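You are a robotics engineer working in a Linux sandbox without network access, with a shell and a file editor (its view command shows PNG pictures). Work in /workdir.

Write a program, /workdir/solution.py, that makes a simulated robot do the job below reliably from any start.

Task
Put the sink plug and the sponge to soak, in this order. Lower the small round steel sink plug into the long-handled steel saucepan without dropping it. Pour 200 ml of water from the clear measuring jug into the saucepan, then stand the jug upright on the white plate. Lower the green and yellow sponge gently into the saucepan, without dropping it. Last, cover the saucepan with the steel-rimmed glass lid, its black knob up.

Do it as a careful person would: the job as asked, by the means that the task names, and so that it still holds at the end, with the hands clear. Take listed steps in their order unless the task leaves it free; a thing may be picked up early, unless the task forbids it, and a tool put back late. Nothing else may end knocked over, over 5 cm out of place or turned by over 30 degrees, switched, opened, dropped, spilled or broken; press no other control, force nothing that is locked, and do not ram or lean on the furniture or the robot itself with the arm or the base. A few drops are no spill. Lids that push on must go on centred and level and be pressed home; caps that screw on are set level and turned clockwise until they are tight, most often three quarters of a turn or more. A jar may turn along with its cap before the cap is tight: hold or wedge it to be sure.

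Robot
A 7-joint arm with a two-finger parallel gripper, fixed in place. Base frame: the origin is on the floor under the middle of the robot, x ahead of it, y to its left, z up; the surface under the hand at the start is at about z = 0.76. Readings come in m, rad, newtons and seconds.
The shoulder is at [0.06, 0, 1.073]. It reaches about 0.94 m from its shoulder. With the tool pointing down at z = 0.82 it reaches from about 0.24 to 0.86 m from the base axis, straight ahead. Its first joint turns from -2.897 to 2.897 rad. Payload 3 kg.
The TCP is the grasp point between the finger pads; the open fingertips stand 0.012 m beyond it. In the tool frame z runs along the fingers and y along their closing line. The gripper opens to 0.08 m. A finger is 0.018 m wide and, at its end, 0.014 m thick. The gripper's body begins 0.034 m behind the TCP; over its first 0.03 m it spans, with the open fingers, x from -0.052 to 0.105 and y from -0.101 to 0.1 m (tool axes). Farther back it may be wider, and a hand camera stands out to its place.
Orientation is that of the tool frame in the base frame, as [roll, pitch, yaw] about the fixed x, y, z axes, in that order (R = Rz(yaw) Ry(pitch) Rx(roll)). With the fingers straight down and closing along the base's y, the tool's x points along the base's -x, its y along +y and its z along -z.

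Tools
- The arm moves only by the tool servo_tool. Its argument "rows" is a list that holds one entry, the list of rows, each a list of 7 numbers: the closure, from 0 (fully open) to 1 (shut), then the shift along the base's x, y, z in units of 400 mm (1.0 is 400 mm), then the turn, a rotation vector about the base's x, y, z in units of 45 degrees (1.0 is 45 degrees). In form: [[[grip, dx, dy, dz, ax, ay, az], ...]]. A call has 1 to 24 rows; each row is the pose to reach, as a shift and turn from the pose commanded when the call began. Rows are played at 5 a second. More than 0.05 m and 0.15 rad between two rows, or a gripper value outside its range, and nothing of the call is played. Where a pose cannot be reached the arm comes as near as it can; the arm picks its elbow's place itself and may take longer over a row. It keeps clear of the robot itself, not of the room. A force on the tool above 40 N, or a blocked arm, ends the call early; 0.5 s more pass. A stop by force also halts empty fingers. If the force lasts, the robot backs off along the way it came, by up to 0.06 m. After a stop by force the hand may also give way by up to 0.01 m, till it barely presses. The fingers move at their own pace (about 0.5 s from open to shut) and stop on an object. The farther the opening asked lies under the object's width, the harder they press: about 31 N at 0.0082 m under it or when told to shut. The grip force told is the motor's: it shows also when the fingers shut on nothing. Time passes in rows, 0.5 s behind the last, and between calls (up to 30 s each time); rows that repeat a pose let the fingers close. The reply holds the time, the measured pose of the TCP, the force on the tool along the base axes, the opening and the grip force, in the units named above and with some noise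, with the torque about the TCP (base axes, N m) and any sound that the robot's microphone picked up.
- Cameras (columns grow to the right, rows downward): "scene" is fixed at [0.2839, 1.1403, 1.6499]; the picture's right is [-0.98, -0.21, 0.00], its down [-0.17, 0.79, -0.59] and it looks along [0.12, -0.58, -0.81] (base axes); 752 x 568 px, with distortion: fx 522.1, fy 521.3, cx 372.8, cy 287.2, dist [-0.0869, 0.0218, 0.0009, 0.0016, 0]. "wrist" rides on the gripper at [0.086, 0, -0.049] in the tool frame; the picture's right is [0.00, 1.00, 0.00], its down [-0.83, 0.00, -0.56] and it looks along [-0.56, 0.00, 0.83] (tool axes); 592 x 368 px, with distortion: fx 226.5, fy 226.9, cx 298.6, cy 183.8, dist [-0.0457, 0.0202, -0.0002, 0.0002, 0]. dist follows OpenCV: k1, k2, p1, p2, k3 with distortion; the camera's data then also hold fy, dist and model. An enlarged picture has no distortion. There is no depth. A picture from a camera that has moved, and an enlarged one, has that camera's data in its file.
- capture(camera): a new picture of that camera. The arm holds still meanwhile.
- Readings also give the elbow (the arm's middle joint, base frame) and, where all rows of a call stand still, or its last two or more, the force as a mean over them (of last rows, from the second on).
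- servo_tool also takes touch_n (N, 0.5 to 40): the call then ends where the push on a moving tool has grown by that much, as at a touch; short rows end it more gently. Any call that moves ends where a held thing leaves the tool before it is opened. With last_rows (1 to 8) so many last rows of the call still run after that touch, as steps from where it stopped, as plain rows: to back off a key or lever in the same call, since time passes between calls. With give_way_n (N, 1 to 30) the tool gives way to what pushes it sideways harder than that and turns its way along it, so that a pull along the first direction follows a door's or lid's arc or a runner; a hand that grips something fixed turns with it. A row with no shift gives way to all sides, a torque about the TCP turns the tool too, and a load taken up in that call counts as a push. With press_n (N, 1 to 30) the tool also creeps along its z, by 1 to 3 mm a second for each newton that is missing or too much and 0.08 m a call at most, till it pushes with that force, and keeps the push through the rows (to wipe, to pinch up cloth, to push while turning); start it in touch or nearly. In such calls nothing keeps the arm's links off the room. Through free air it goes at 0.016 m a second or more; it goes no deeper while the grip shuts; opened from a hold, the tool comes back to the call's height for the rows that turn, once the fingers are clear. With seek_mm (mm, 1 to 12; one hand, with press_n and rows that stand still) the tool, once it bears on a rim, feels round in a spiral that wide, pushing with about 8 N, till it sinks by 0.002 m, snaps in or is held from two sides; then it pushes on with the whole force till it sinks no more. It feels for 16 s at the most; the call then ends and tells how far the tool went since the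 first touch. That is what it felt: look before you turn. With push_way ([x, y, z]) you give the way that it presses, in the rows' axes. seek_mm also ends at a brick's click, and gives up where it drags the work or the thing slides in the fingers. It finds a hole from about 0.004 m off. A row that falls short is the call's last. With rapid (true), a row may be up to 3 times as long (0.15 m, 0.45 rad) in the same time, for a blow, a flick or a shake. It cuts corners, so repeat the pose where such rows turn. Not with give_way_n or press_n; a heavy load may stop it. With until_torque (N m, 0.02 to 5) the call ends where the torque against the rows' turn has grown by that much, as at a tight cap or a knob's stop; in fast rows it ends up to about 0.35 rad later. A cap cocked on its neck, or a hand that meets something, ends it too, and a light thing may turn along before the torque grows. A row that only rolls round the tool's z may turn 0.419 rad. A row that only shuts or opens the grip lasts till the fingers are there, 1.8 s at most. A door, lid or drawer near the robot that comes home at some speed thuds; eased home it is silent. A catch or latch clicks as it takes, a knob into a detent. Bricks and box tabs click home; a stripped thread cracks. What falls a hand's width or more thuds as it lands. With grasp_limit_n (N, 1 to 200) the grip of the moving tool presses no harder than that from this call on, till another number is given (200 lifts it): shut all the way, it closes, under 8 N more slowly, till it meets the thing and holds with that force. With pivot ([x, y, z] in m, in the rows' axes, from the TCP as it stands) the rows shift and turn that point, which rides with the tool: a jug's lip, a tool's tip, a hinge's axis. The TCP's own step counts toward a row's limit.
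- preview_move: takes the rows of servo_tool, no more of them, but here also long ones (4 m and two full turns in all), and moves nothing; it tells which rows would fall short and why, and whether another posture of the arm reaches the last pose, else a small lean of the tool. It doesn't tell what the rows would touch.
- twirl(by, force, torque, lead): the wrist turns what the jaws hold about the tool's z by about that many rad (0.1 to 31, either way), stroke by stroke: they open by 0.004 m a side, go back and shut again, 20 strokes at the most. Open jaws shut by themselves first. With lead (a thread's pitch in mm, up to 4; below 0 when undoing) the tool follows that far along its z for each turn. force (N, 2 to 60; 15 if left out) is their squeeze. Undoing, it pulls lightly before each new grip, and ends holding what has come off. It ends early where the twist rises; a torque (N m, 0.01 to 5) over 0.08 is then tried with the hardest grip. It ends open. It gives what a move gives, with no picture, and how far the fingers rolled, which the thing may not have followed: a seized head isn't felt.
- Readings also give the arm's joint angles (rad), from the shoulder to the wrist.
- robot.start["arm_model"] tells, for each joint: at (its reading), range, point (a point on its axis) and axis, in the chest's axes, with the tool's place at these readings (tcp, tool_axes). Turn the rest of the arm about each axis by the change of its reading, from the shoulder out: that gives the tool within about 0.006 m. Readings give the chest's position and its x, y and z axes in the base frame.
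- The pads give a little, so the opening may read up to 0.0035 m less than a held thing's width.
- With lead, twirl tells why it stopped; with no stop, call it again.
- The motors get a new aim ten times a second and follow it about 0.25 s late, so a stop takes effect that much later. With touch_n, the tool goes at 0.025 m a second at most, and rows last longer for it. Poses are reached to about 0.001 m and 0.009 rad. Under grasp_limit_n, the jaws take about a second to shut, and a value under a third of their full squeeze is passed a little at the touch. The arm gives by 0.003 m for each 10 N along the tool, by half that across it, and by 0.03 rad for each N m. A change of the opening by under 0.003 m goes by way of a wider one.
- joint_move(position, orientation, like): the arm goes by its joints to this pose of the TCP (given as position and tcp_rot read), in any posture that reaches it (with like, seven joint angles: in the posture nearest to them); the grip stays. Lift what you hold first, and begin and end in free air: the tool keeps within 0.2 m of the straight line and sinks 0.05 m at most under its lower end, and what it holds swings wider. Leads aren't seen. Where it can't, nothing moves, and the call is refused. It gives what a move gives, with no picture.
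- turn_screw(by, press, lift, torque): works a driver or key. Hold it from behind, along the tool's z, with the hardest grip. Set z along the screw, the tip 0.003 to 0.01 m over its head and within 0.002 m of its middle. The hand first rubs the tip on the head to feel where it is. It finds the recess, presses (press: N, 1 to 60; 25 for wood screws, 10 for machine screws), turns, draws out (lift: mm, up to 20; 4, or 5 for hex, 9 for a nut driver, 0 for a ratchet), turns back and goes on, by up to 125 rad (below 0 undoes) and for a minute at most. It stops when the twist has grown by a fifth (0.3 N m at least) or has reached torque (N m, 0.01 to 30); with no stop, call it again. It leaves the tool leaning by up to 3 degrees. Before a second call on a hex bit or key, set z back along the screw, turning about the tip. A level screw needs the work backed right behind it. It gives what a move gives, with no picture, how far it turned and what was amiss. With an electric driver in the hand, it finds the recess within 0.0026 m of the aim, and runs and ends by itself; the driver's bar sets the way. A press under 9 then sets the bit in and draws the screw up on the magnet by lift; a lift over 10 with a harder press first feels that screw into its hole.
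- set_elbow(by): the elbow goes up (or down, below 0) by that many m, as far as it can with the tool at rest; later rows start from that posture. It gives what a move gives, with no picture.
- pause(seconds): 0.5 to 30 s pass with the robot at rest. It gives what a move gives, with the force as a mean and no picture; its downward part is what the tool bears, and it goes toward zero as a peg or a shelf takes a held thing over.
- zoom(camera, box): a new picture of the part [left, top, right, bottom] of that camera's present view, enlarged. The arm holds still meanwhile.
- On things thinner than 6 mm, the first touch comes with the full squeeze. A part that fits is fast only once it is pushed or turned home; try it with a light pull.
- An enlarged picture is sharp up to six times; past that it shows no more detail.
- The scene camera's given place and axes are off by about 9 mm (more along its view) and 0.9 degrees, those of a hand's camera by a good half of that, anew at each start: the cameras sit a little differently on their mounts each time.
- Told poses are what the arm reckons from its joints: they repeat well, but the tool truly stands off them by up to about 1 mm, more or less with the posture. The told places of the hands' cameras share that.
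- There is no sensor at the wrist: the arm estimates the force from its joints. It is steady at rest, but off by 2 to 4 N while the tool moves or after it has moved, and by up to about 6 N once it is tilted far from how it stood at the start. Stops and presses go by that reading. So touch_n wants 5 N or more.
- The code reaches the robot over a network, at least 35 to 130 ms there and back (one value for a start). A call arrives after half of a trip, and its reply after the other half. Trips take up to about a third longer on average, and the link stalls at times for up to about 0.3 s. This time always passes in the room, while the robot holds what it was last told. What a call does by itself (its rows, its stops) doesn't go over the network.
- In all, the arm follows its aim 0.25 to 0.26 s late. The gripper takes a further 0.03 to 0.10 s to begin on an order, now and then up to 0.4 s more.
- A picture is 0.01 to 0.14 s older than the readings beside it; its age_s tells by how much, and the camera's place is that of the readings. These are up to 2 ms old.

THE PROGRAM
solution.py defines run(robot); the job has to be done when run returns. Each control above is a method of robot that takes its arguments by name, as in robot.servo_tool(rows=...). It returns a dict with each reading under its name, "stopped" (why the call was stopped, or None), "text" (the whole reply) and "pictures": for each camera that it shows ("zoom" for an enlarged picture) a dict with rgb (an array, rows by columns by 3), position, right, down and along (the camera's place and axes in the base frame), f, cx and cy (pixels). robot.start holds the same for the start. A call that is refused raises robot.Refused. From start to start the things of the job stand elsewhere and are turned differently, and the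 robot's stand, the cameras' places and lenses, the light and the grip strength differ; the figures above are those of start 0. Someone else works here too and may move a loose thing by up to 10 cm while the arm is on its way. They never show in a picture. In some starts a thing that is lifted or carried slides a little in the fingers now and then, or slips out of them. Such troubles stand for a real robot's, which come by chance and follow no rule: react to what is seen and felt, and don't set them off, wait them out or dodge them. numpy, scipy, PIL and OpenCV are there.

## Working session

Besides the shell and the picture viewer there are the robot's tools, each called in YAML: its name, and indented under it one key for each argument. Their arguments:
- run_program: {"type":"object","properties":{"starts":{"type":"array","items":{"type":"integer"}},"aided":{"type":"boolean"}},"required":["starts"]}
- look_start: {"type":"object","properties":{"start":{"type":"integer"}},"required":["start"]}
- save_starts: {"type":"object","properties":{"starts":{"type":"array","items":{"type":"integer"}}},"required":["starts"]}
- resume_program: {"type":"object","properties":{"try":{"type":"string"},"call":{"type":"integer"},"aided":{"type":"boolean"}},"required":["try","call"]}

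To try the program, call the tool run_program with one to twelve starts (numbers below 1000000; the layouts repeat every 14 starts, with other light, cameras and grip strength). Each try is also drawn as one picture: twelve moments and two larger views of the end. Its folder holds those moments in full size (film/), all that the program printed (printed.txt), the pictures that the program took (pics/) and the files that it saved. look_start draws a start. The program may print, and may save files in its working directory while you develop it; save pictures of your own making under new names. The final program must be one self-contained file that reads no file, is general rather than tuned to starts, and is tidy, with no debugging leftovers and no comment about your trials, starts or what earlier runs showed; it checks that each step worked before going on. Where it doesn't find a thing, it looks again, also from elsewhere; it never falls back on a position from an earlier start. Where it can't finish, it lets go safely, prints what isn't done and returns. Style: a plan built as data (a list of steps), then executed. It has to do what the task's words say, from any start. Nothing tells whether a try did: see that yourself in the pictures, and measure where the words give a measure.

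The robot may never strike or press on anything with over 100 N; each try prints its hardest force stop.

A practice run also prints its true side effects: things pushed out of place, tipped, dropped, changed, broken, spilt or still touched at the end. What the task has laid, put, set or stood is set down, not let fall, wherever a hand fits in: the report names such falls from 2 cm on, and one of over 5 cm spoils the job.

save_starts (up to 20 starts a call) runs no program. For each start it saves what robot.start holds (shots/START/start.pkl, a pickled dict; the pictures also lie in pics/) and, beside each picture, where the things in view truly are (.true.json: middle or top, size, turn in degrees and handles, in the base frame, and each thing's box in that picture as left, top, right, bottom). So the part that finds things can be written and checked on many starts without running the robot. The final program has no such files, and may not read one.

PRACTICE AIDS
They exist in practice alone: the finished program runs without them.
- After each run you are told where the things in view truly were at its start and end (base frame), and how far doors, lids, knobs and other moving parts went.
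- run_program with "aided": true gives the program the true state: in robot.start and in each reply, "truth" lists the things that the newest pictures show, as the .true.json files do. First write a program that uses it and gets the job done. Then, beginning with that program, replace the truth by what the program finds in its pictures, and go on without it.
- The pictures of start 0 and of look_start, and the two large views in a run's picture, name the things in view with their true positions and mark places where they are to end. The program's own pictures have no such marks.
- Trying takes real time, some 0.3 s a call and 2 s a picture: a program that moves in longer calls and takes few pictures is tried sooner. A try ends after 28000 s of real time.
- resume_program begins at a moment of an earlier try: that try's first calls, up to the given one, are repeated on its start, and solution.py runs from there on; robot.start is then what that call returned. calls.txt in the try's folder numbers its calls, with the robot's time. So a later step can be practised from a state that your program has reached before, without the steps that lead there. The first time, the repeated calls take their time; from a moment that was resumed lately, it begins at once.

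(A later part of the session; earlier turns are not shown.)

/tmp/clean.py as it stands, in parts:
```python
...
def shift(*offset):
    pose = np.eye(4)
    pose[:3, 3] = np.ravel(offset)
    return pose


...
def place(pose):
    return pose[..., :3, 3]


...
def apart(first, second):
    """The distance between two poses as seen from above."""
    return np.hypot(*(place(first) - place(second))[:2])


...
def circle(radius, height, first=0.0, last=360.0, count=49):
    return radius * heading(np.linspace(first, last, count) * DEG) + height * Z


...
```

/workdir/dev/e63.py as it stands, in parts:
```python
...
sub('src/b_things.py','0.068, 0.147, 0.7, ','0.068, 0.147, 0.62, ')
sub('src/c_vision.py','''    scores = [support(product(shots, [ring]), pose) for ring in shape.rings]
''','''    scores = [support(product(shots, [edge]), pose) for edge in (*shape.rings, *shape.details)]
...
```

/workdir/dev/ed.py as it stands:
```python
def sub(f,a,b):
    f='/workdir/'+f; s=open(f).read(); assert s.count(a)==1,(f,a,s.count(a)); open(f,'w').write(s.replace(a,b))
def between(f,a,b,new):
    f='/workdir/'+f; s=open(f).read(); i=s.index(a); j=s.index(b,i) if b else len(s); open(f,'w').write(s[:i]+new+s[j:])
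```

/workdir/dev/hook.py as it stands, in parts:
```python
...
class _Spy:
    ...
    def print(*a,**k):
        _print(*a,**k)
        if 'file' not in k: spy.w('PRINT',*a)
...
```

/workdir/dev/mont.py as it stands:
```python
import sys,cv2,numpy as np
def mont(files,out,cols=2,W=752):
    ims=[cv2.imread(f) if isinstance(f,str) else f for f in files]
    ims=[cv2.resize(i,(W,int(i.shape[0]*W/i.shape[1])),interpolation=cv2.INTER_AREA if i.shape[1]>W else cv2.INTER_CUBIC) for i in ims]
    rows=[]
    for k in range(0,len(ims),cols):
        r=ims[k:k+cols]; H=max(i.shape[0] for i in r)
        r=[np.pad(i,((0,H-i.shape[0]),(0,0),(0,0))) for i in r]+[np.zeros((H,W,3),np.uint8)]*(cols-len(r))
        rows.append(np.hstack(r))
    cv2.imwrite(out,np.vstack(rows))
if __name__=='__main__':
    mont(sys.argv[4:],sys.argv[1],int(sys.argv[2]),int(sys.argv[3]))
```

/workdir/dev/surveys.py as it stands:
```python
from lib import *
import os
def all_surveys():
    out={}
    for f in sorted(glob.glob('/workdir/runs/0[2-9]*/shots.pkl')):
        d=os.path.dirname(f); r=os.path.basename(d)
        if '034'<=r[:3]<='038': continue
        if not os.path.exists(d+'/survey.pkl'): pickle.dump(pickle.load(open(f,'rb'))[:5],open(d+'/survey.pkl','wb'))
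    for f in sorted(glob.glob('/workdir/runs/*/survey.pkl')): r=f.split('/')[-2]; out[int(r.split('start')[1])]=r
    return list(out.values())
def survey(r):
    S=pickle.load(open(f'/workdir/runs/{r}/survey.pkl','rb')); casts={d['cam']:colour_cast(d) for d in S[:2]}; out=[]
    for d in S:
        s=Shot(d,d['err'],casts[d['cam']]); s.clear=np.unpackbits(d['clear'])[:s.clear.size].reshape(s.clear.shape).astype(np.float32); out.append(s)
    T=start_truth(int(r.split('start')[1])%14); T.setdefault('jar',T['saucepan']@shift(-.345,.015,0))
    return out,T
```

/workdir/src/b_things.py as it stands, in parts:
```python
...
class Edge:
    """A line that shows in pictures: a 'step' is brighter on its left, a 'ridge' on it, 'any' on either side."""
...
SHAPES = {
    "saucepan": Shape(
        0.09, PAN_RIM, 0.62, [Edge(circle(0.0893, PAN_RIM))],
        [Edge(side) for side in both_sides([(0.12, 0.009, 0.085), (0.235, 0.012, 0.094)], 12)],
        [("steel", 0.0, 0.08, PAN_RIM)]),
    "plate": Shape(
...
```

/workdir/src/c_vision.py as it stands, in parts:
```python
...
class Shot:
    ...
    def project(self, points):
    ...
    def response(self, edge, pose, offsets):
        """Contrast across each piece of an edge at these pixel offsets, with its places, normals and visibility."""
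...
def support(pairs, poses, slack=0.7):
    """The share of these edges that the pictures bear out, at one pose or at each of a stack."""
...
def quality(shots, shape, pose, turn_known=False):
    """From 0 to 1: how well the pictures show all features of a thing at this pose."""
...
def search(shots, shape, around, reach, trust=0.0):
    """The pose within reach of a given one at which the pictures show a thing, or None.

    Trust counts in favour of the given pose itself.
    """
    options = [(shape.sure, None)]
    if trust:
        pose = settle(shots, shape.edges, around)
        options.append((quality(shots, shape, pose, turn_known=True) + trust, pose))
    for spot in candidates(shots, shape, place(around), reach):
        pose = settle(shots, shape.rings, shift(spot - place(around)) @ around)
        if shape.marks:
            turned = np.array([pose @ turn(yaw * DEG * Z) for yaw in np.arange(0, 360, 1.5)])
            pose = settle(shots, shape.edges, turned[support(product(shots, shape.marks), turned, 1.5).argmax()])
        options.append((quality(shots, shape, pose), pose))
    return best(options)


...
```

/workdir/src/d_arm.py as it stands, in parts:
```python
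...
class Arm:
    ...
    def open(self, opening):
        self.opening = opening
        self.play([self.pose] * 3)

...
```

```bash
cd /workdir/dev && cat > t63.py <<'EOF'
from surveys import *
ims=[]
for r in all_surveys():
    if r.split('start')[1] in ('2019','3016','54'):
        shots,T=survey(r)
        for P in (T['saucepan']@shift(-.505,.18,0),T['plug']):
          for sh in shots:
            u,v=sh.project(place(P)).astype(int); im=np.pad(sh.picture['rgb'],((400,400),(400,400),(0,0)))
            u=np.clip(u,-300,900)+400; v=np.clip(v,-300,700)+400
            ims.append(cv2.resize(im[v-45:v+45,u-45:u+45],(240,240),interpolation=cv2.INTER_CUBIC))
rows=[np.hstack(ims[i:i+5]) for i in range(0,len(ims),5)]
cv2.imwrite('/workdir/view/a.png',np.vstack(rows[:4])[...,::-1])
EOF
rm -f ../view/a.png; python t63.py
```

```text
(no output)
```

View /workdir/view/a.png

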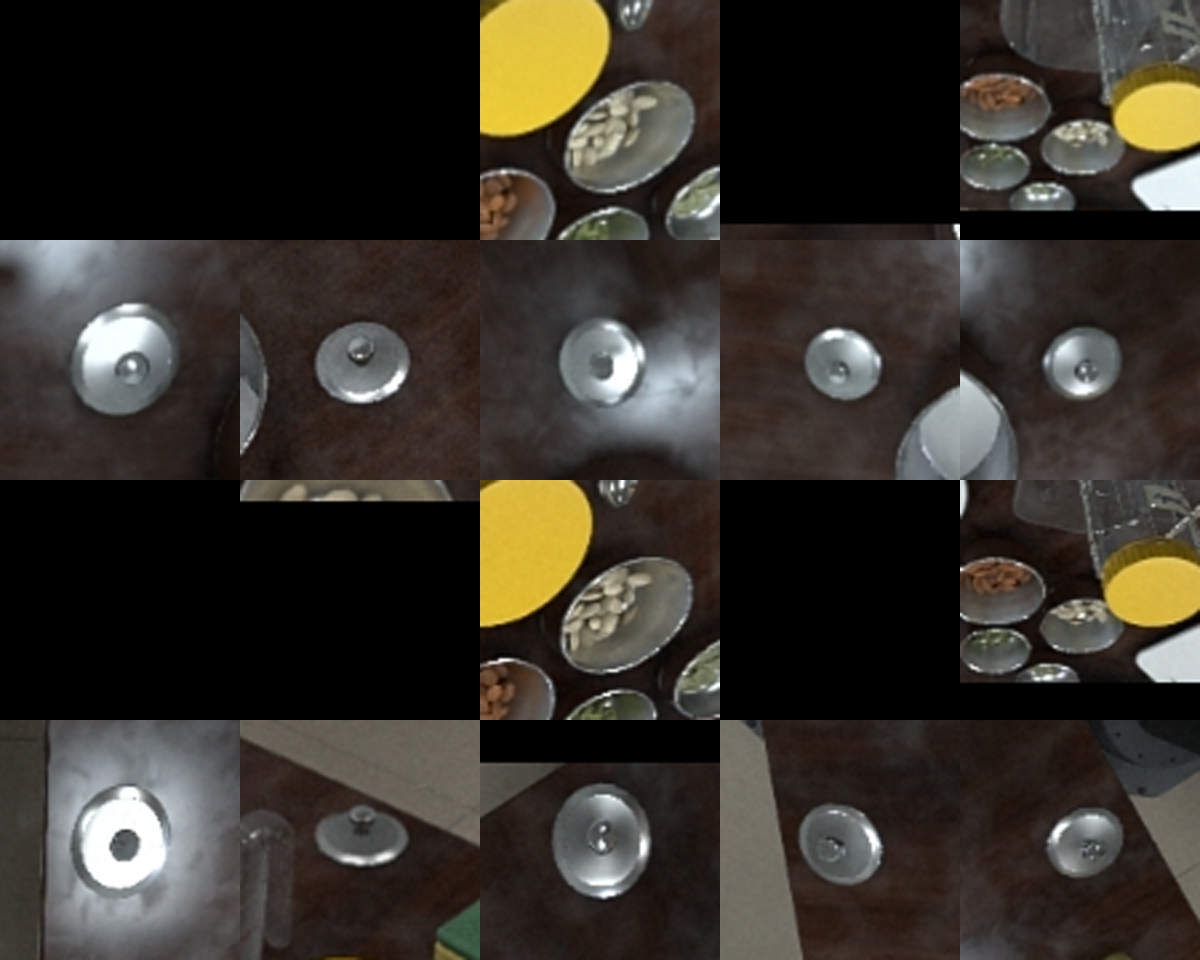

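```bash
cd /workdir/dev && cat > t64.py <<'EOF'
from surveys import *
import lib
from multiprocessing import Pool
cv2.setNumThreads(1)
def one(r):
    shots,T=survey(r); seen=[]; lib.best=lambda o:seen.extend(o[1:]); sh=SHAPES['plug']; search(shots,sh,T['saucepan'],.6); out=[]
    for q,p in seen:
        f=[support(product(shots,[e]),p) for e in (sh.rings[0],sh.details[0],Edge(circle(0.0095,0.024,count=13),'any',contrast=.15),Edge(circle(0.02,0.004,count=25),'any',contrast=.15))]
        vis=np.mean([s.response(sh.rings[0],p,np.zeros(1))[3].mean() for s in shots])
        out.append((r.split('start')[1],apart(p,T['plug'])<.03,q,*f,vis,apart(p,T['saucepan'])))
    return out
if __name__=='__main__':
    R=sum(Pool(2).map(one,all_surveys()),[]); pickle.dump(R,open('t64.pkl','wb'))
    T=np.array([r[2:] for r in R if r[1]]); print('true min',T.min(0),'max',T.max(0))
    for r in sorted([r for r in R if not r[1]],key=lambda r:-r[2])[:16]: print(r[0],np.array(r[2:]))
EOF
python t64.py
```

```text
true min [0.81 0.75 0.79 0.71 0.37 0.71 0.16] max [0.94 0.97 0.92 0.86 0.6  1.   0.33]
2019 [0.75 0.71 0.81 0.73 0.83 0.4  0.54]
3016 [0.71 0.67 0.7  0.72 0.74 0.6  0.54]
54 [0.69 0.76 0.62 0.74 0.76 0.4  0.54]
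2050 [0.68 0.63 0.68 0.69 0.78 0.6  0.54]
64 [0.6  0.67 0.5  0.67 0.67 0.93 0.34]
1017 [0.58 0.69 0.45 0.73 0.71 1.   0.34]
52 [0.57 0.7  0.45 0.72 0.73 1.   0.34]
47 [0.57 0.66 0.48 0.75 0.7  0.93 0.33]
46 [0.57 0.66 0.46 0.75 0.73 0.71 0.35]
74 [0.55 0.46 0.46 0.82 0.54 0.6  0.46]
68 [0.54 0.66 0.43 0.79 0.7  1.   0.33]
2064 [0.54 0.44 0.55 0.31 0.48 0.55 0.4 ]
41 [0.54 0.69 0.41 0.73 0.71 0.9  0.33]
74 [0.53 0.74 0.39 0.71 0.73 0.96 0.33]
79 [0.53 0.79 0.35 0.69 0.73 0.98 0.33]
67 [0.53 0.69 0.38 0.71 0.7  0.93 0.33]
```

```bash
cd /workdir/dev && cat > e64.py <<'EOF'
from ed import *
sub('src/c_vision.py','''        options.append((quality(shots, shape, pose), pose))
''','''        options.append((quality(shots, shape, pose) - 0.3 * apart(pose, around) ** 2, pose))
''')
sub('src/c_vision.py','''    Trust counts in favour of the given pose itself.
''','''    Trust counts in favour of the given pose itself, and distance counts a little against the others.
''')
EOF
python e64.py; time python t60.py
```

```text
51
saucepan sure 0.62 | true low 0.81@38 0.84@78 0.84@51 0.84@2038 | false high 0.37(0.43, 0.27)(0.86)@71 0.34(-0.57, 0.07)(0.88)@70 0.00()(0.88)@33 0.00()(0.81)@38
plate sure 0.7 | true low 0.88@43 0.88@50 0.88@44 0.90@2003 | false high 0.00()(0.93)@33 0.00()(0.94)@38 0.00()(0.94)@41 0.00()(0.92)@42
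lid sure 0.62 | true low 0.72@50 0.76@2038 0.76@42 0.77@68 | false high 0.00()(0.90)@33 0.00()(0.87)@38 0.00()(0.90)@41 0.00()(0.76)@42
plug sure 0.7 | true low 0.80@3016 0.80@2019 0.82@78 0.83@65 | false high 0.66(-0.5, 0.18)(0.80)@2019 0.62(-0.51, 0.18)(0.80)@3016 0.60(-0.51, 0.18)(0.85)@54 0.59(-0.5, 0.18)(0.86)@2050
sponge sure 0.6 | true low 0.72@3016 0.76@2050 0.78@59 0.80@72 | false high 0.00()(0.85)@33 0.00()(0.85)@38 0.00()(0.87)@41 0.00()(0.88)@42
jug sure 0.5 | true low 0.59@68 0.60@1008 0.61@57 0.61@51 | false high 0.38(0.44, 0.29)(0.70)@2003 0.36(0.45, 0.25)(0.71)@65 0.34(-0.01, 0.47)(0.72)@46 0.34(-0.4, 0.25)(0.67)@2009
jar sure 0.6 | true low 0.76@2003 0.82@62 0.83@44 0.83@50 | false high 0.00()(0.90)@33 0.00()(0.88)@38 0.00()(0.90)@41 0.00()(0.85)@42
grinder sure 0.62 | true low 0.67@65 0.67@3016 0.70@50 0.72@33 | false high 0.47(-0.01, 0.47)(0.85)@46 0.46(-0.06, 0.44)(0.80)@64 0.45(-0.11, 0.45)(0.82)@71 0.45(-0.09, 0.44)(0.84)@2064
real	7m19.486s
user	12m10.202s
sys	0m22.910s
```

```bash
cd /workdir && cat src/*.py > solution.py && awk 'length>120' solution.py; python -m pyflakes solution.py 2>&1 | head; python -c "import solution"
```

```text
python3.13: No module named pyflakes
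```

run_program:
  starts: [3016,3017,3018,3019,3020,3021,3022,3023]

```text
start 3016: the program ran to its end; ended at 226 s after 136 calls; force stops 0; side effects: none; picture: runs/045_start3016/film.png
truly, at the start (base frame, m): plug middle [0.232, 0.488, 0.773], turned -80.0 degrees; saucepan middle [0.483, 0.6, 0.809], turned 0.0 degrees; measuring jug middle [0.225, 0.62, 0.832], turned 0.0 degrees; side plate middle [0.284, 0.824, 0.77], turned -106.0 degrees; sponge middle [0.051, 0.476, 0.776]; saucepan lid middle [0.678, 0.395, 0.789], turned -93.0 degrees; storage jar lid middle [0.055, 0.615, 0.894], turned 12.0 degrees; storage jar middle [0.055, 0.615, 0.829], turned 12.0 degrees
truly, at the end (base frame, m): saucepan middle [0.483, 0.6, 0.809], turned 0.0 degrees; measuring jug middle [0.286, 0.808, 0.839], turned -90.0 degrees; side plate middle [0.284, 0.824, 0.77], turned -106.0 degrees; sponge middle [0.4, 0.593, 0.797]; saucepan lid middle [0.399, 0.6, 0.875], turned -62.0 degrees; storage jar lid middle [0.055, 0.615, 0.894], turned 12.0 degrees; big grinder jar middle [0.577, 0.85, 0.833], turned 0.0 degrees; storage jar middle [0.055, 0.615, 0.829], turned 12.0 degrees
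truly, parts that move: kitchen scale tare button slides from 0 (shut) to 2 (open) mm: -0 at the start, -0 to -0 on the way, -0 at the end; dial turns from 0 (shut) to 355 (open) degrees: 0 at the start, 0 to 0 on the way, 0 at the end; mixer speed dial turns from 0 (shut) to 120 (open) degrees: 0 at the start, 0 to 0 on the way, 0 at the end; mixer pulse button slides from 0 (shut) to 4 (open) mm: -0 at the start, -0 to -0 on the way, -0 at the end
The jug holds about 302 ml.
Setback in 'pour 200 ml into the saucepan': the saucepan is not where the hand went.
Setback in 'pour 200 ml into the saucepan': the saucepan is not where the hand went.
Poured about 195 ml.
All steps are done.

start 3017: the program ran to its end; ended at 225 s after 130 calls; force stops 0; side effects: none; picture: runs/045_start3017/film.png
truly, at the start (base frame, m): plug middle [0.384, 0.385, 0.773], turned 173.0 degrees; saucepan middle [0.483, 0.55, 0.809], turned 0.0 degrees; measuring jug middle [0.225, 0.57, 0.832], turned 0.0 degrees; side plate middle [0.222, 0.777, 0.77], turned 178.0 degrees; sponge middle [0.252, 0.37, 0.776]; saucepan lid middle [0.599, 0.348, 0.789], turned -96.0 degrees; storage jar lid middle [0.055, 0.565, 0.894], turned 12.0 degrees; storage jar middle [0.055, 0.565, 0.829], turned 12.0 degrees; teaspoon middle [-0.12, 0.575, 0.767], turned 87.0 degrees; spoon middle [-0.055, 0.585, 0.769], turned 94.0 degrees
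truly, at the end (base frame, m): saucepan middle [0.483, 0.55, 0.809], turned 0.0 degrees; measuring jug middle [0.235, 0.766, 0.839], turned -41.0 degrees; side plate middle [0.222, 0.777, 0.77], turned 178.0 degrees; sponge middle [0.4, 0.543, 0.798]; saucepan lid middle [0.399, 0.551, 0.875], turned -66.0 degrees; storage jar lid middle [0.055, 0.565, 0.894], turned 12.0 degrees; big grinder jar middle [0.577, 0.8, 0.833], turned 0.0 degrees; storage jar middle [0.055, 0.565, 0.829], turned 12.0 degrees
truly, parts that move: dial turns from 0 (shut) to 355 (open) degrees: 0 at the start, 0 to 0 on the way, 0 at the end; mixer speed dial turns from 0 (shut) to 120 (open) degrees: 0 at the start, 0 to 0 on the way, 0 at the end
The jug holds about 298 ml.
Poured about 200 ml.
All steps are done.

start 3018: the program ran to its end; ended at 213 s after 124 calls; force stops 0; side effects: none; picture: runs/045_start3018/film.png
truly, at the start (base frame, m): plug middle [0.348, -0.471, 0.773], turned 23.0 degrees; saucepan middle [0.6, -0.433, 0.809], turned -90.0 degrees; measuring jug middle [0.62, -0.175, 0.832], turned -90.0 degrees; side plate middle [0.811, -0.235, 0.77], turned 92.0 degrees; sponge middle [0.314, -0.225, 0.776]; saucepan lid middle [0.352, -0.754, 0.789], turned 4.0 degrees
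truly, at the end (base frame, m): plug middle [0.56, -0.328, 0.778], turned 40.0 degrees; saucepan middle [0.6, -0.433, 0.809], turned -90.0 degrees; measuring jug middle [0.801, -0.246, 0.839], turned -130.0 degrees; side plate middle [0.811, -0.235, 0.77], turned 92.0 degrees; sponge middle [0.592, -0.352, 0.797]; saucepan lid middle [0.599, -0.351, 0.876], turned 35.0 degrees; storage jar lid middle [0.615, -0.005, 0.894], turned -78.0 degrees; big grinder jar middle [0.85, -0.527, 0.833], turned -90.0 degrees; storage jar middle [0.615, -0.005, 0.829], turned -78.0 degrees
truly, parts that move: dial turns from 0 (shut) to 355 (open) degrees: 0 at the start, 0 to 0 on the way, 0 at the end; mixer speed dial turns from 0 (shut) to 120 (open) degrees: 0 at the start, 0 to 0 on the way, 0 at the end; mixer pulse button slides from 0 (shut) to 4 (open) mm: -0 at the start, -0 to -0 on the way, -0 at the end
The jug holds about 296 ml.
Poured about 197 ml.
All steps are done.

start 3019: the program ran to its end; ended at 223 s after 135 calls; force stops 0; side effects: none; picture: runs/045_start3019/film.png
truly, at the start (base frame, m): plug middle [0.546, -0.065, 0.773], turned -149.0 degrees; saucepan middle [0.801, 0.047, 0.809], turned -45.0 degrees; measuring jug middle [0.633, 0.244, 0.832], turned -45.0 degrees; side plate middle [0.783, 0.359, 0.77], turned -41.0 degrees; sponge middle [0.433, 0.071, 0.776]; saucepan lid middle [0.815, -0.276, 0.789], turned -41.0 degrees; storage jar lid middle [0.509, 0.361, 0.894], turned -33.0 degrees; storage jar middle [0.509, 0.361, 0.829], turned -33.0 degrees
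truly, at the end (base frame, m): plug middle [0.7, 0.089, 0.778], turned -123.0 degrees; saucepan middle [0.801, 0.047, 0.809], turned -45.0 degrees; measuring jug middle [0.781, 0.344, 0.839], turned -100.0 degrees; side plate middle [0.783, 0.359, 0.77], turned -41.0 degrees; sponge middle [0.737, 0.1, 0.797]; saucepan lid middle [0.743, 0.107, 0.875], turned -17.0 degrees; storage jar lid middle [0.509, 0.361, 0.894], turned -33.0 degrees; big grinder jar middle [1.044, 0.158, 0.833], turned -45.0 degrees; storage jar middle [0.509, 0.361, 0.829], turned -33.0 degrees
truly, parts that move: dial turns from 0 (shut) to 355 (open) degrees: 0 at the start, 0 to 0 on the way, 0 at the end; mixer speed dial turns from 0 (shut) to 120 (open) degrees: 0 at the start, 0 to 0 on the way, 0 at the end; mixer pulse button slides from 0 (shut) to 4 (open) mm: -0 at the start, -0 to -0 on the way, -0 at the end
Setback in 'lower the plug into the saucepan': the plug is not where the hand went.
Setback in 'lower the plug into the saucepan': the plug is not where the hand went.
The jug holds about 300 ml.
Poured about 204 ml.
All steps are done.

start 3020: the program ran to its end; ended at 249 s after 142 calls; force stops 0; side effects: none; picture: runs/045_start3020/film.png
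truly, at the start (base frame, m): plug middle [0.523, -0.018, 0.773], turned -67.0 degrees; saucepan middle [0.731, 0.118, 0.809], turned -45.0 degrees; measuring jug middle [0.51, 0.289, 0.832], turned -125.0 degrees; side plate middle [0.702, 0.47, 0.77], turned -137.0 degrees; sponge middle [0.293, 0.228, 0.776]; saucepan lid middle [0.845, -0.26, 0.789], turned 135.0 degrees
truly, at the end (base frame, m): saucepan middle [0.731, 0.118, 0.809], turned -45.0 degrees; measuring jug middle [0.699, 0.456, 0.839], turned -99.0 degrees; side plate middle [0.702, 0.47, 0.77], turned -137.0 degrees; sponge middle [0.666, 0.175, 0.797]; saucepan lid middle [0.672, 0.178, 0.876], turned 169.0 degrees; storage jar lid middle [0.438, 0.431, 0.894], turned -33.0 degrees; big grinder jar middle [0.973, 0.229, 0.833], turned -45.0 degrees; storage jar middle [0.438, 0.431, 0.829], turned -33.0 degrees
truly, parts that move: kitchen scale tare button slides from 0 (shut) to 2 (open) mm: -0 at the start, -0 to -0 on the way, -0 at the end; dial turns from 0 (shut) to 355 (open) degrees: 0 at the start, 0 to 0 on the way, 0 at the end; mixer speed dial turns from 0 (shut) to 120 (open) degrees: 0 at the start, 0 to 0 on the way, 0 at the end; mixer pulse button slides from 0 (shut) to 4 (open) mm: -0 at the start, -0 to -0 on the way, -0 at the end; mixer motor coupler turns from 0 (shut) to 360 (open) degrees: -0 at the start, -0 to -0 on the way, -0 at the end
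The jug holds about 299 ml.
Poured about 196 ml.
Setback in 'cover the saucepan with the lid': the lid is not where the hand went.
All steps are done.

start 3021: the program ran to its end; ended at 216 s after 124 calls; force stops 0; side effects: none; picture: runs/045_start3021/film.png
truly, at the start (base frame, m): plug middle [0.412, 0.291, 0.773], turned -8.0 degrees; saucepan middle [0.483, 0.55, 0.809], turned 0.0 degrees; measuring jug middle [0.225, 0.57, 0.832], turned 0.0 degrees; side plate middle [0.25, 0.79, 0.77], turned 0.0 degrees; sponge middle [0.076, 0.395, 0.776]; saucepan lid middle [0.821, 0.361, 0.789], turned -80.0 degrees; storage jar lid middle [0.055, 0.565, 0.894], turned 12.0 degrees; storage jar middle [0.055, 0.565, 0.829], turned 12.0 degrees
truly, at the end (base frame, m): saucepan middle [0.483, 0.55, 0.809], turned 0.0 degrees; measuring jug middle [0.259, 0.777, 0.839], turned -50.0 degrees; side plate middle [0.25, 0.79, 0.77], turned 0.0 degrees; sponge middle [0.399, 0.544, 0.797]; saucepan lid middle [0.4, 0.551, 0.875], turned -54.0 degrees; storage jar lid middle [0.055, 0.565, 0.894], turned 12.0 degrees; big grinder jar middle [0.577, 0.8, 0.833], turned 0.0 degrees; storage jar middle [0.055, 0.565, 0.829], turned 12.0 degrees
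truly, parts that move: kitchen scale tare button slides from 0 (shut) to 2 (open) mm: -0 at the start, -0 to -0 on the way, -0 at the end; dial turns from 0 (shut) to 355 (open) degrees: 0 at the start, 0 to 0 on the way, 0 at the end; mixer speed dial turns from 0 (shut) to 120 (open) degrees: 0 at the start, 0 to 0 on the way, 0 at the end; mixer pulse button slides from 0 (shut) to 4 (open) mm: -0 at the start, -0 to -0 on the way, -0 at the end
The jug holds about 301 ml.
Poured about 195 ml.
All steps are done.

start 3022: the program ran to its end; ended at 223 s after 126 calls; force stops 0; side effects: none; picture: runs/045_start3022/film.png
truly, at the start (base frame, m): plug middle [0.307, 0.496, 0.773], turned 111.0 degrees; saucepan middle [0.433, 0.65, 0.809], turned 0.0 degrees; measuring jug middle [0.175, 0.67, 0.832], turned 0.0 degrees; side plate middle [0.2, 0.89, 0.77], turned 0.0 degrees; sponge middle [-0.009, 0.403, 0.776]; saucepan lid middle [0.752, 0.411, 0.789], turned 90.0 degrees; storage jar lid middle [0.005, 0.665, 0.894], turned 12.0 degrees; storage jar middle [0.005, 0.665, 0.829], turned 12.0 degrees
truly, at the end (base frame, m): plug middle [0.329, 0.609, 0.778], turned -174.0 degrees; saucepan middle [0.433, 0.65, 0.809], turned 0.0 degrees; measuring jug middle [0.204, 0.874, 0.839], turned -80.0 degrees; side plate middle [0.2, 0.89, 0.77], turned 0.0 degrees; sponge middle [0.35, 0.642, 0.797]; saucepan lid middle [0.35, 0.65, 0.875], turned 130.0 degrees; storage jar lid middle [0.005, 0.665, 0.894], turned 12.0 degrees; big grinder jar middle [0.527, 0.9, 0.833], turned 0.0 degrees; storage jar middle [0.005, 0.665, 0.829], turned 12.0 degrees
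truly, parts that move: kitchen scale tare button slides from 0 (shut) to 2 (open) mm: -0 at the start, -0 to -0 on the way, -0 at the end; dial turns from 0 (shut) to 355 (open) degrees: 0 at the start, 0 to 0 on the way, 0 at the end; mixer speed dial turns from 0 (shut) to 120 (open) degrees: 0 at the start, 0 to 0 on the way, 0 at the end; small grinder jar beater turns from 0 (shut) to 360 (open) degrees: -0 at the start, -0 to -0 on the way, -0 at the end; mixer pulse button slides from 0 (shut) to 4 (open) mm: -0 at the start, -0 to -0 on the way, -0 at the end
The jug holds about 295 ml.
Poured about 195 ml.
All steps are done.

start 3023: the program ran to its end; ended at 216 s after 125 calls; force stops 0; side effects: none; picture: runs/045_start3023/film.png
truly, at the start (base frame, m): plug middle [0.457, 0.34, 0.773], turned -138.0 degrees; saucepan middle [0.533, 0.6, 0.809], turned 0.0 degrees; measuring jug middle [0.275, 0.62, 0.832], turned 0.0 degrees; side plate middle [0.317, 0.823, 0.77], turned -106.0 degrees; sponge middle [0.256, 0.427, 0.776]; saucepan lid middle [0.692, 0.386, 0.789], turned 15.0 degrees; storage jar lid middle [0.105, 0.615, 0.894], turned 12.0 degrees; storage jar middle [0.105, 0.615, 0.829], turned 12.0 degrees
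truly, at the end (base frame, m): saucepan middle [0.533, 0.6, 0.809], turned 0.0 degrees; measuring jug middle [0.318, 0.81, 0.839], turned -89.0 degrees; side plate middle [0.317, 0.823, 0.77], turned -106.0 degrees; sponge middle [0.45, 0.593, 0.797]; saucepan lid middle [0.45, 0.6, 0.875], turned 48.0 degrees; storage jar lid middle [0.105, 0.615, 0.894], turned 12.0 degrees; big grinder jar middle [0.627, 0.85, 0.833], turned 0.0 degrees; storage jar middle [0.105, 0.615, 0.829], turned 12.0 degrees
truly, parts that move: dial turns from 0 (shut) to 355 (open) degrees: 0 at the start, 0 to 0 on the way, 0 at the end; mixer speed dial turns from 0 (shut) to 120 (open) degrees: 0 at the start, 0 to 0 on the way, 0 at the end
The jug holds about 298 ml.
Poured about 197 ml.
All steps are done.
```

```bash
cd /workdir && rm -rf src_bak_045 && cp -r src src_bak_045 && ls runs/045_start3016/pics | grep png | tr '\n' ' '; echo; cut -c1-150 runs/045_start3016/calls.txt | sed -n 28,70p; echo; cut -c1-200 runs/045_start3019/calls.txt | sed -n 1,30p; cat dev/p.py
```

```text
000_scene.png 000_wrist.png 002_wrist.png 005_wrist.png 007_wrist.png 010_wrist.png 011_scene.png 013_wrist.png 014_scene.png 021_wrist.png 022_scene.png 024_wrist.png 025_scene.png 031_zoom.png 034_wrist.png 035_scene.png 036_zoom.png 038_wrist.png 039_scene.png 041_wrist.png 042_scene.png 047_zoom.png 048_zoom.png 051_wrist.png 052_scene.png 054_zoom.png 055_zoom.png 058_wrist.png 059_scene.png 061_zoom.png 062_zoom.png 065_wrist.png 066_scene.png 068_zoom.png 069_zoom.png 070_wrist.png 072_scene.png 076_zoom.png 077_zoom.png 078_zoom.png 081_zoom.png 082_zoom.png 083_zoom.png 087_zoom.png 088_zoom.png 089_zoom.png 096_zoom.png 097_zoom.png 099_wrist.png 100_scene.png 102_wrist.png 103_scene.png 110_zoom.png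 112_wrist.png 113_scene.png 115_wrist.png 116_scene.png 122_wrist.png 123_scene.png 125_wrist.png 126_scene.png 130_zoom.png 132_wrist.png 133_scene.png 135_wrist.png 136_scene.png 142_wrist.png 143_scene.png 144_zoom.png 145_zoom.png 147_wrist.png 148_scene.png 153_zoom.png 
28 74.9 s capture
29 75.0 s capture
30 76.0 s zoom
31 77.8 s joint_move
32 77.8 s capture
33 77.9 s capture
34 80.1 s servo_tool
35 80.1 s capture
36 80.2 s capture
37 83.8 s servo_tool
38 86.9 s servo_tool
39 89.8 s servo_tool
40 89.8 s zoom
41 89.9 s zoom
42 94.8 s servo_tool
43 94.9 s capture
44 94.9 s capture
45 98.8 s pause
46 99.3 s zoom
47 99.3 s zoom
48 101.1 s servo_tool
49 101.2 s capture
50 101.2 s capture
51 105.0 s pause
52 105.5 s zoom
53 105.6 s zoom
54 107.3 s servo_tool
55 107.3 s capture
56 107.4 s capture
57 112.4 s servo_tool
58 112.5 s zoom
59 112.5 s zoom
60 113.1 s capture
61 113.2 s capture
62 118.0 s servo_tool
63 121.6 s pause
64 121.6 s zoom
65 121.7 s zoom
66 122.2 s zoom
67 124.2 s servo_tool
68 127.8 s pause
69 127.8 s zoom
70 127.9 s zoom

1 3.2 s joint_move
2 3.3 s capture
3 5.8 s joint_move
4 5.8 s capture
5 10.4 s joint_move
6 10.5 s capture
7 42.8 s joint_move
8 42.9 s capture
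9 43.0 s capture
10 45.2 s servo_tool
11 45.2 s capture
12 45.3 s capture
13 48.5 s servo_tool
14 49.6 s joint_move
15 49.7 s capture
16 49.8 s capture
17 50.9 s joint_move
18 50.9 s capture
19 51.0 s capture
20 53.2 s servo_tool
21 53.3 s capture
22 53.4 s capture
23 55.7 s servo_tool
24 58.9 s servo_tool
25 61.7 s servo_tool
26 64.1 s servo_tool
27 64.2 s capture
28 64.3 s capture
29 67.0 s servo_tool
30 67.0 s capture
import sys,cv2,glob
sys.path.insert(0,'/workdir/dev')
from mont import mont
ims=[]
for n in sys.argv[4:]:
    f=glob.glob(f'/workdir/runs/{sys.argv[1]}/pics/{int(n):03d}_*.png')[0]; im=cv2.imread(f); cv2.putText(im,n,(5,22),0,.8,(0,255,255),2); ims.append(im)
mont(ims,'/workdir/view/a.png',int(sys.argv[2]),int(sys.argv[3]))
```

```bash
cd /workdir && rm -f view/a.png && python dev/p.py 045_start3016 2 640 51 52 58 59 65 66 && cat src/*.py dev/hook.py > solution.py
```

```text
(no output)
```

View /workdir/view/a.png

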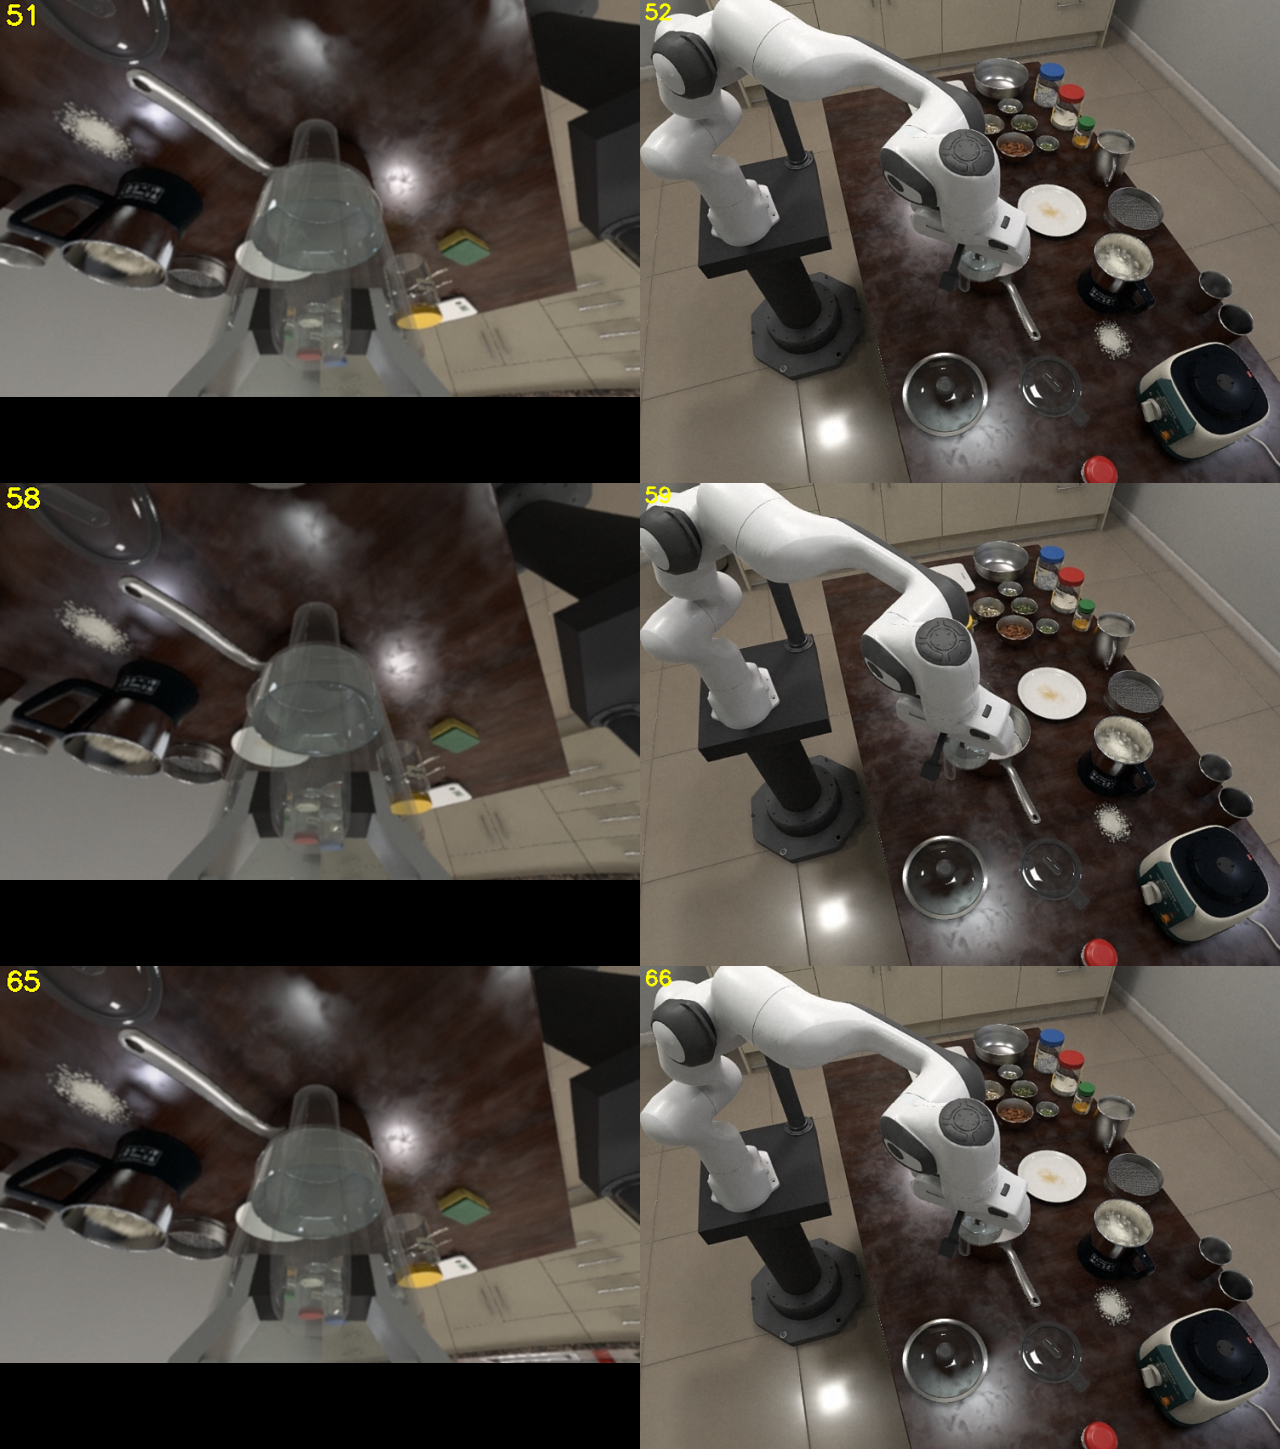

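run_program:
  starts: [3016,3019]
  aided: true

```text
start 3016: the program ran to its end; ended at 212 s after 126 calls; force stops 0; side effects: none; picture: runs/046_start3016/film.png
truly, at the start (base frame, m): plug middle [0.232, 0.488, 0.773], turned -80.0 degrees; saucepan middle [0.483, 0.6, 0.809], turned 0.0 degrees; measuring jug middle [0.225, 0.62, 0.832], turned 0.0 degrees; side plate middle [0.284, 0.824, 0.77], turned -106.0 degrees; sponge middle [0.051, 0.476, 0.776]; saucepan lid middle [0.678, 0.395, 0.789], turned -93.0 degrees; storage jar lid middle [0.055, 0.615, 0.894], turned 12.0 degrees; storage jar middle [0.055, 0.615, 0.829], turned 12.0 degrees
truly, at the end (base frame, m): saucepan middle [0.483, 0.6, 0.809], turned 0.0 degrees; measuring jug middle [0.288, 0.808, 0.839], turned -89.0 degrees; side plate middle [0.284, 0.824, 0.77], turned -106.0 degrees; sponge middle [0.401, 0.591, 0.797]; saucepan lid middle [0.399, 0.599, 0.876], turned -63.0 degrees; storage jar lid middle [0.055, 0.615, 0.894], turned 12.0 degrees; big grinder jar middle [0.577, 0.85, 0.833], turned 0.0 degrees; storage jar middle [0.055, 0.615, 0.829], turned 12.0 degrees
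truly, parts that move: kitchen scale tare button slides from 0 (shut) to 2 (open) mm: -0 at the start, -0 to -0 on the way, -0 at the end; dial turns from 0 (shut) to 355 (open) degrees: 0 at the start, 0 to 0 on the way, 0 at the end; mixer speed dial turns from 0 (shut) to 120 (open) degrees: 0 at the start, 0 to 0 on the way, 0 at the end; mixer pulse button slides from 0 (shut) to 4 (open) mm: -0 at the start, -0 to -0 on the way, -0 at the end
The jug holds about 302 ml.
Poured about 198 ml.
All steps are done.

start 3019: the program ran to its end; ended at 214 s after 127 calls; force stops 0; side effects: none; picture: runs/046_start3019/film.png
truly, at the start (base frame, m): plug middle [0.546, -0.065, 0.773], turned -149.0 degrees; saucepan middle [0.801, 0.047, 0.809], turned -45.0 degrees; measuring jug middle [0.633, 0.244, 0.832], turned -45.0 degrees; side plate middle [0.783, 0.359, 0.77], turned -41.0 degrees; sponge middle [0.433, 0.071, 0.776]; saucepan lid middle [0.815, -0.276, 0.789], turned -41.0 degrees; storage jar lid middle [0.509, 0.361, 0.894], turned -33.0 degrees; storage jar middle [0.509, 0.361, 0.829], turned -33.0 degrees
truly, at the end (base frame, m): plug middle [0.7, 0.089, 0.778], turned -125.0 degrees; saucepan middle [0.801, 0.047, 0.809], turned -45.0 degrees; measuring jug middle [0.781, 0.344, 0.839], turned -100.0 degrees; side plate middle [0.783, 0.359, 0.77], turned -41.0 degrees; sponge middle [0.737, 0.099, 0.797]; saucepan lid middle [0.744, 0.106, 0.875], turned -17.0 degrees; storage jar lid middle [0.509, 0.361, 0.894], turned -33.0 degrees; big grinder jar middle [1.044, 0.158, 0.833], turned -45.0 degrees; storage jar middle [0.509, 0.361, 0.829], turned -33.0 degrees
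truly, parts that move: dial turns from 0 (shut) to 355 (open) degrees: 0 at the start, 0 to 0 on the way, 0 at the end; mixer speed dial turns from 0 (shut) to 120 (open) degrees: 0 at the start, 0 to 0 on the way, 0 at the end; mixer pulse button slides from 0 (shut) to 4 (open) mm: -0 at the start, -0 to -0 on the way, -0 at the end
The jug holds about 300 ml.
Poured about 198 ml.
All steps are done.
```

```bash
cd /workdir && grep -n "search saucepan\|search plug \|MOVED\|STEP" runs/046_start3016/log.txt | cut -c1-170 | tail -22; echo; grep -n "search plug \|MOVED\|STEP" runs/046_start3019/log.txt | cut -c1-170 | head -14; rm -f view/a.png; ls runs/045_start3019/pics | grep png | head -20 | tr '\n' ' '; sed -n 20,60p dev/lib.py
```

```text
31:   search plug [4] 0.0 <[0.2377, 0.4922, 0.76] yaw -0.6 tilt 0.0> q=0.86 err [5.7, 4.2, 0.5] true yaw -80.0 tilt 0
42:   search saucepan [0, 1, 2, 3, 4] 0.0 <[0.4005, 0.5992, 0.76] yaw -0.3 tilt 0.0> q=0.89 err [0.5, -1.3, -0.5] true yaw 0.0 tilt 0
45:   search plug [0, 1, 2, 3, 4] 0.0 <[0.2321, 0.4868, 0.76] yaw -0.6 tilt 0.0> q=0.80 err [0.1, -1.2, 0.5] true yaw -80.0 tilt 0
51:STEP lower the plug into the saucepan [44s]
56:   search plug [5, 6] 0.05 <[0.2326, 0.4875, 0.76] yaw -0.6 tilt 0.0> q=0.65 err [0.6, -0.5, 0.5] true yaw -80.0 tilt 0
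60:   search plug [7, 8] 0.15 <[0.2325, 0.4867, 0.76] yaw -0.6 tilt 0.0> q=0.72 err [0.5, -1.3, 0.5] true yaw -80.0 tilt 0
70:   search saucepan [9, 10] 0.05 <[0.4006, 0.5994, 0.76] yaw -0.5 tilt 0.0> q=0.80 err [0.5, -1.3, -0.5] true yaw 0.0 tilt 0
76:   search saucepan [11, 12] 0.15 <[0.4004, 0.5994, 0.76] yaw -0.5 tilt 0.0> q=0.78 err [0.4, -1.3, -0.5] true yaw 0.0 tilt 0
84:STEP read the jug's level [105s]
92:STEP pour 200 ml into the saucepan [112s]
116:   search saucepan [23, 24] 0.05 None q=0.47 
117:   search saucepan [23] 0.05 None q=0.41 
118:   search saucepan [24] 0.05 <[0.4, 0.5997, 0.76] yaw -0.6 tilt 0.0> q=0.68 err [0.0, -1.1, -0.5] true yaw 0.0 tilt 0
129:   search saucepan [27, 28] 0.15 <[0.3994, 0.6008, 0.76] yaw -1.1 tilt 0.0> q=0.52 err [-0.6, -0.8, -0.5] true yaw 0.0 tilt 0
164:STEP stand the jug on the plate [431s]
194:STEP lower the sponge into the saucepan [471s]
213:   search saucepan [51, 52] 0.05 <[0.4008, 0.5995, 0.76] yaw -0.3 tilt 0.0> q=0.84 err [0.8, -0.9, -0.5] true yaw 0.0 tilt 0
219:   search saucepan [53, 54] 0.15 <[0.4017, 0.5986, 0.76] yaw -0.2 tilt 0.0> q=0.51 err [1.7, -1.6, -0.5] true yaw 0.0 tilt 0
226:STEP cover the saucepan with the lid [522s]
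245:   search saucepan [60, 61] 0.05 <[0.4002, 0.5986, 0.76] yaw 0.6 tilt 0.0> q=0.61 err [0.2, -0.5, -0.5] true yaw 0.0 tilt 0
256:   search saucepan [64, 65] 0.15 <[0.4004, 0.5992, 0.76] yaw 0.3 tilt 0.0> q=0.51 err [0.4, -0.4, -0.5] true yaw 0.0 tilt 0
264:STEP take the hand away [563s]

3:STEP find the things [0s]
27:   search plug [0] 0.0 <[0.5457, -0.0746, 0.76] yaw -44.3 tilt 0.0> q=0.86 err [-0.3, -9.6, 0.5] true yaw -149.0 tilt 0
28:   search plug [1] 0.0 <[0.551, -0.0525, 0.76] yaw -44.3 tilt 0.0> q=0.91 err [5.0, 12.5, 0.5] true yaw -149.0 tilt 0
29:   search plug [2] 0.0 <[0.5491, -0.078, 0.76] yaw -44.3 tilt 0.0> q=0.91 err [3.1, -13.0, 0.5] true yaw -149.0 tilt 0
30:   search plug [3] 0.0 <[0.5388, -0.0716, 0.76] yaw -44.3 tilt 0.0> q=0.94 err [-7.2, -6.6, 0.5] true yaw -149.0 tilt 0
31:   search plug [4] 0.0 <[0.5626, -0.0674, 0.76] yaw -44.3 tilt 0.0> q=0.88 err [16.6, -2.4, 0.5] true yaw -149.0 tilt 0
45:   search plug [0, 1, 2, 3, 4] 0.0 <[0.546, -0.0651, 0.76] yaw -44.3 tilt 0.0> q=0.92 err [0.0, -0.1, 0.5] true yaw -149.0 tilt 0
51:STEP lower the plug into the saucepan [44s]
56:   search plug [5, 6] 0.05 <[0.5458, -0.0658, 0.76] yaw -44.3 tilt 0.0> q=0.85 err [-0.2, -0.8, 0.5] true yaw -149.0 tilt 0
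60:   search plug [7, 8] 0.15 <[0.5457, -0.0658, 0.76] yaw -44.3 tilt 0.0> q=0.90 err [-0.3, -0.8, 0.5] true yaw -149.0 tilt 0
84:STEP read the jug's level [104s]
92:STEP pour 200 ml into the saucepan [110s]
162:STEP stand the jug on the plate [422s]
192:STEP lower the sponge into the saucepan [468s]
000_scene.png 000_wrist.png 002_wrist.png 005_wrist.png 007_wrist.png 010_wrist.png 011_scene.png 013_wrist.png 014_scene.png 017_wrist.png 018_scene.png 020_wrist.png 021_scene.png 023_wrist.png 024_scene.png 031_wrist.png 032_scene.png 034_wrist.png 035_scene.png 042_zoom.png     for c in('wrist','scene'): o.update(tposes(json.load(open(f'/workdir/shots/{s}/pics/000_{c}.true.json'))['things']))
    return o
def campose(d):
    T=np.eye(4); T[:3,3]=d['position']; T[:3,:3]=Rotation.from_matrix(np.column_stack([d['right'],d['down'],d['along']])).as_matrix(); return T
_st=pickle.load(open('/workdir/shots/8/start.pkl','rb')); _T=np.eye(4); _T[:3,3]=_st['position']; _T[:3,:3]=Rotation.from_euler('xyz',_st['tcp_rot']).as_matrix(); CAMT=np.linalg.inv(_T)@campose(_st['pictures']['wrist'])
def tool_of(d):
    if d['cam']=='wrist': return campose(d)@np.linalg.inv(CAMT)
    T=np.eye(4); T[:3,3]=d['tcp']; T[:3,:3]=Rotation.from_euler('xyz',d['rot']).as_matrix(); return T
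def fingers_(w):
    return [np.r_[lattice((-.012,.012),(s*(w/2-.001),s*(w/2+.017)),(.014,)),lattice((-.014,.014),(s*(w/2-.001),s*(w/2+.029)),(-.022,-.04))] for s in(1,-1)]
def mk(d,err):
    s=Shot(d,err[d['cam']],colour_cast(d))
    if d['cam']=='wrist':
        for side in (1,-1): s.hide(carry(tool_of(d),finger(0.08 if d.get('width') is None else d['width'],side)))
    return s
def draw(shot,items,scale=2,gain=1.0,crop=None):
    rgb=shot.picture['rgb']*(0.6+0.4*shot.clear[...,None])
    im=cv2.resize(np.clip(rgb[...,::-1]*gain,0,255).astype(np.uint8),None,fx=scale,fy=scale,interpolation=cv2.INTER_CUBIC)
    for pts in items:
        for u,v in shot.project(pts): cv2.circle(im,(int(((u+.5)*scale-.5)*16),int(((v+.5)*scale-.5)*16)),16,(0,255,0),-1,cv2.LINE_AA,4)
    if crop is not None:
        uv=shot.project(np.concatenate(items))*scale; c=(uv.min(0)+uv.max(0))/2; h=int((uv.max(0)-uv.min(0)).max()*crop)
        im=cv2.getRectSubPix(im,(h,h),tuple(map(float,c)))
    return im
def lines(name,pose): return [carry(pose,e.points) for e in [*SHAPES[name].rings,*SHAPES[name].marks]]
def load(run):
    S=pickle.load(open(f'/workdir/runs/{run}/shots.pkl','rb')); out=[]
    casts={d['cam']:colour_cast(d) for d in S[:2]}
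    for d in S:
        s=Shot(d,d['err'],casts[d['cam']]); s.clear=np.unpackbits(d['clear'])[:s.clear.size].reshape(s.clear.shape).astype(np.float32); s.d=d; s.tool=tool_of(d); s.T=tposes(d['truth']); out.append(s)
    return out
```

```bash
cd /workdir && rm -f view/a.png && python dev/p.py 045_start3019 2 520 10 11 13 14 17 18 20 21
```

```text
(no output)
```

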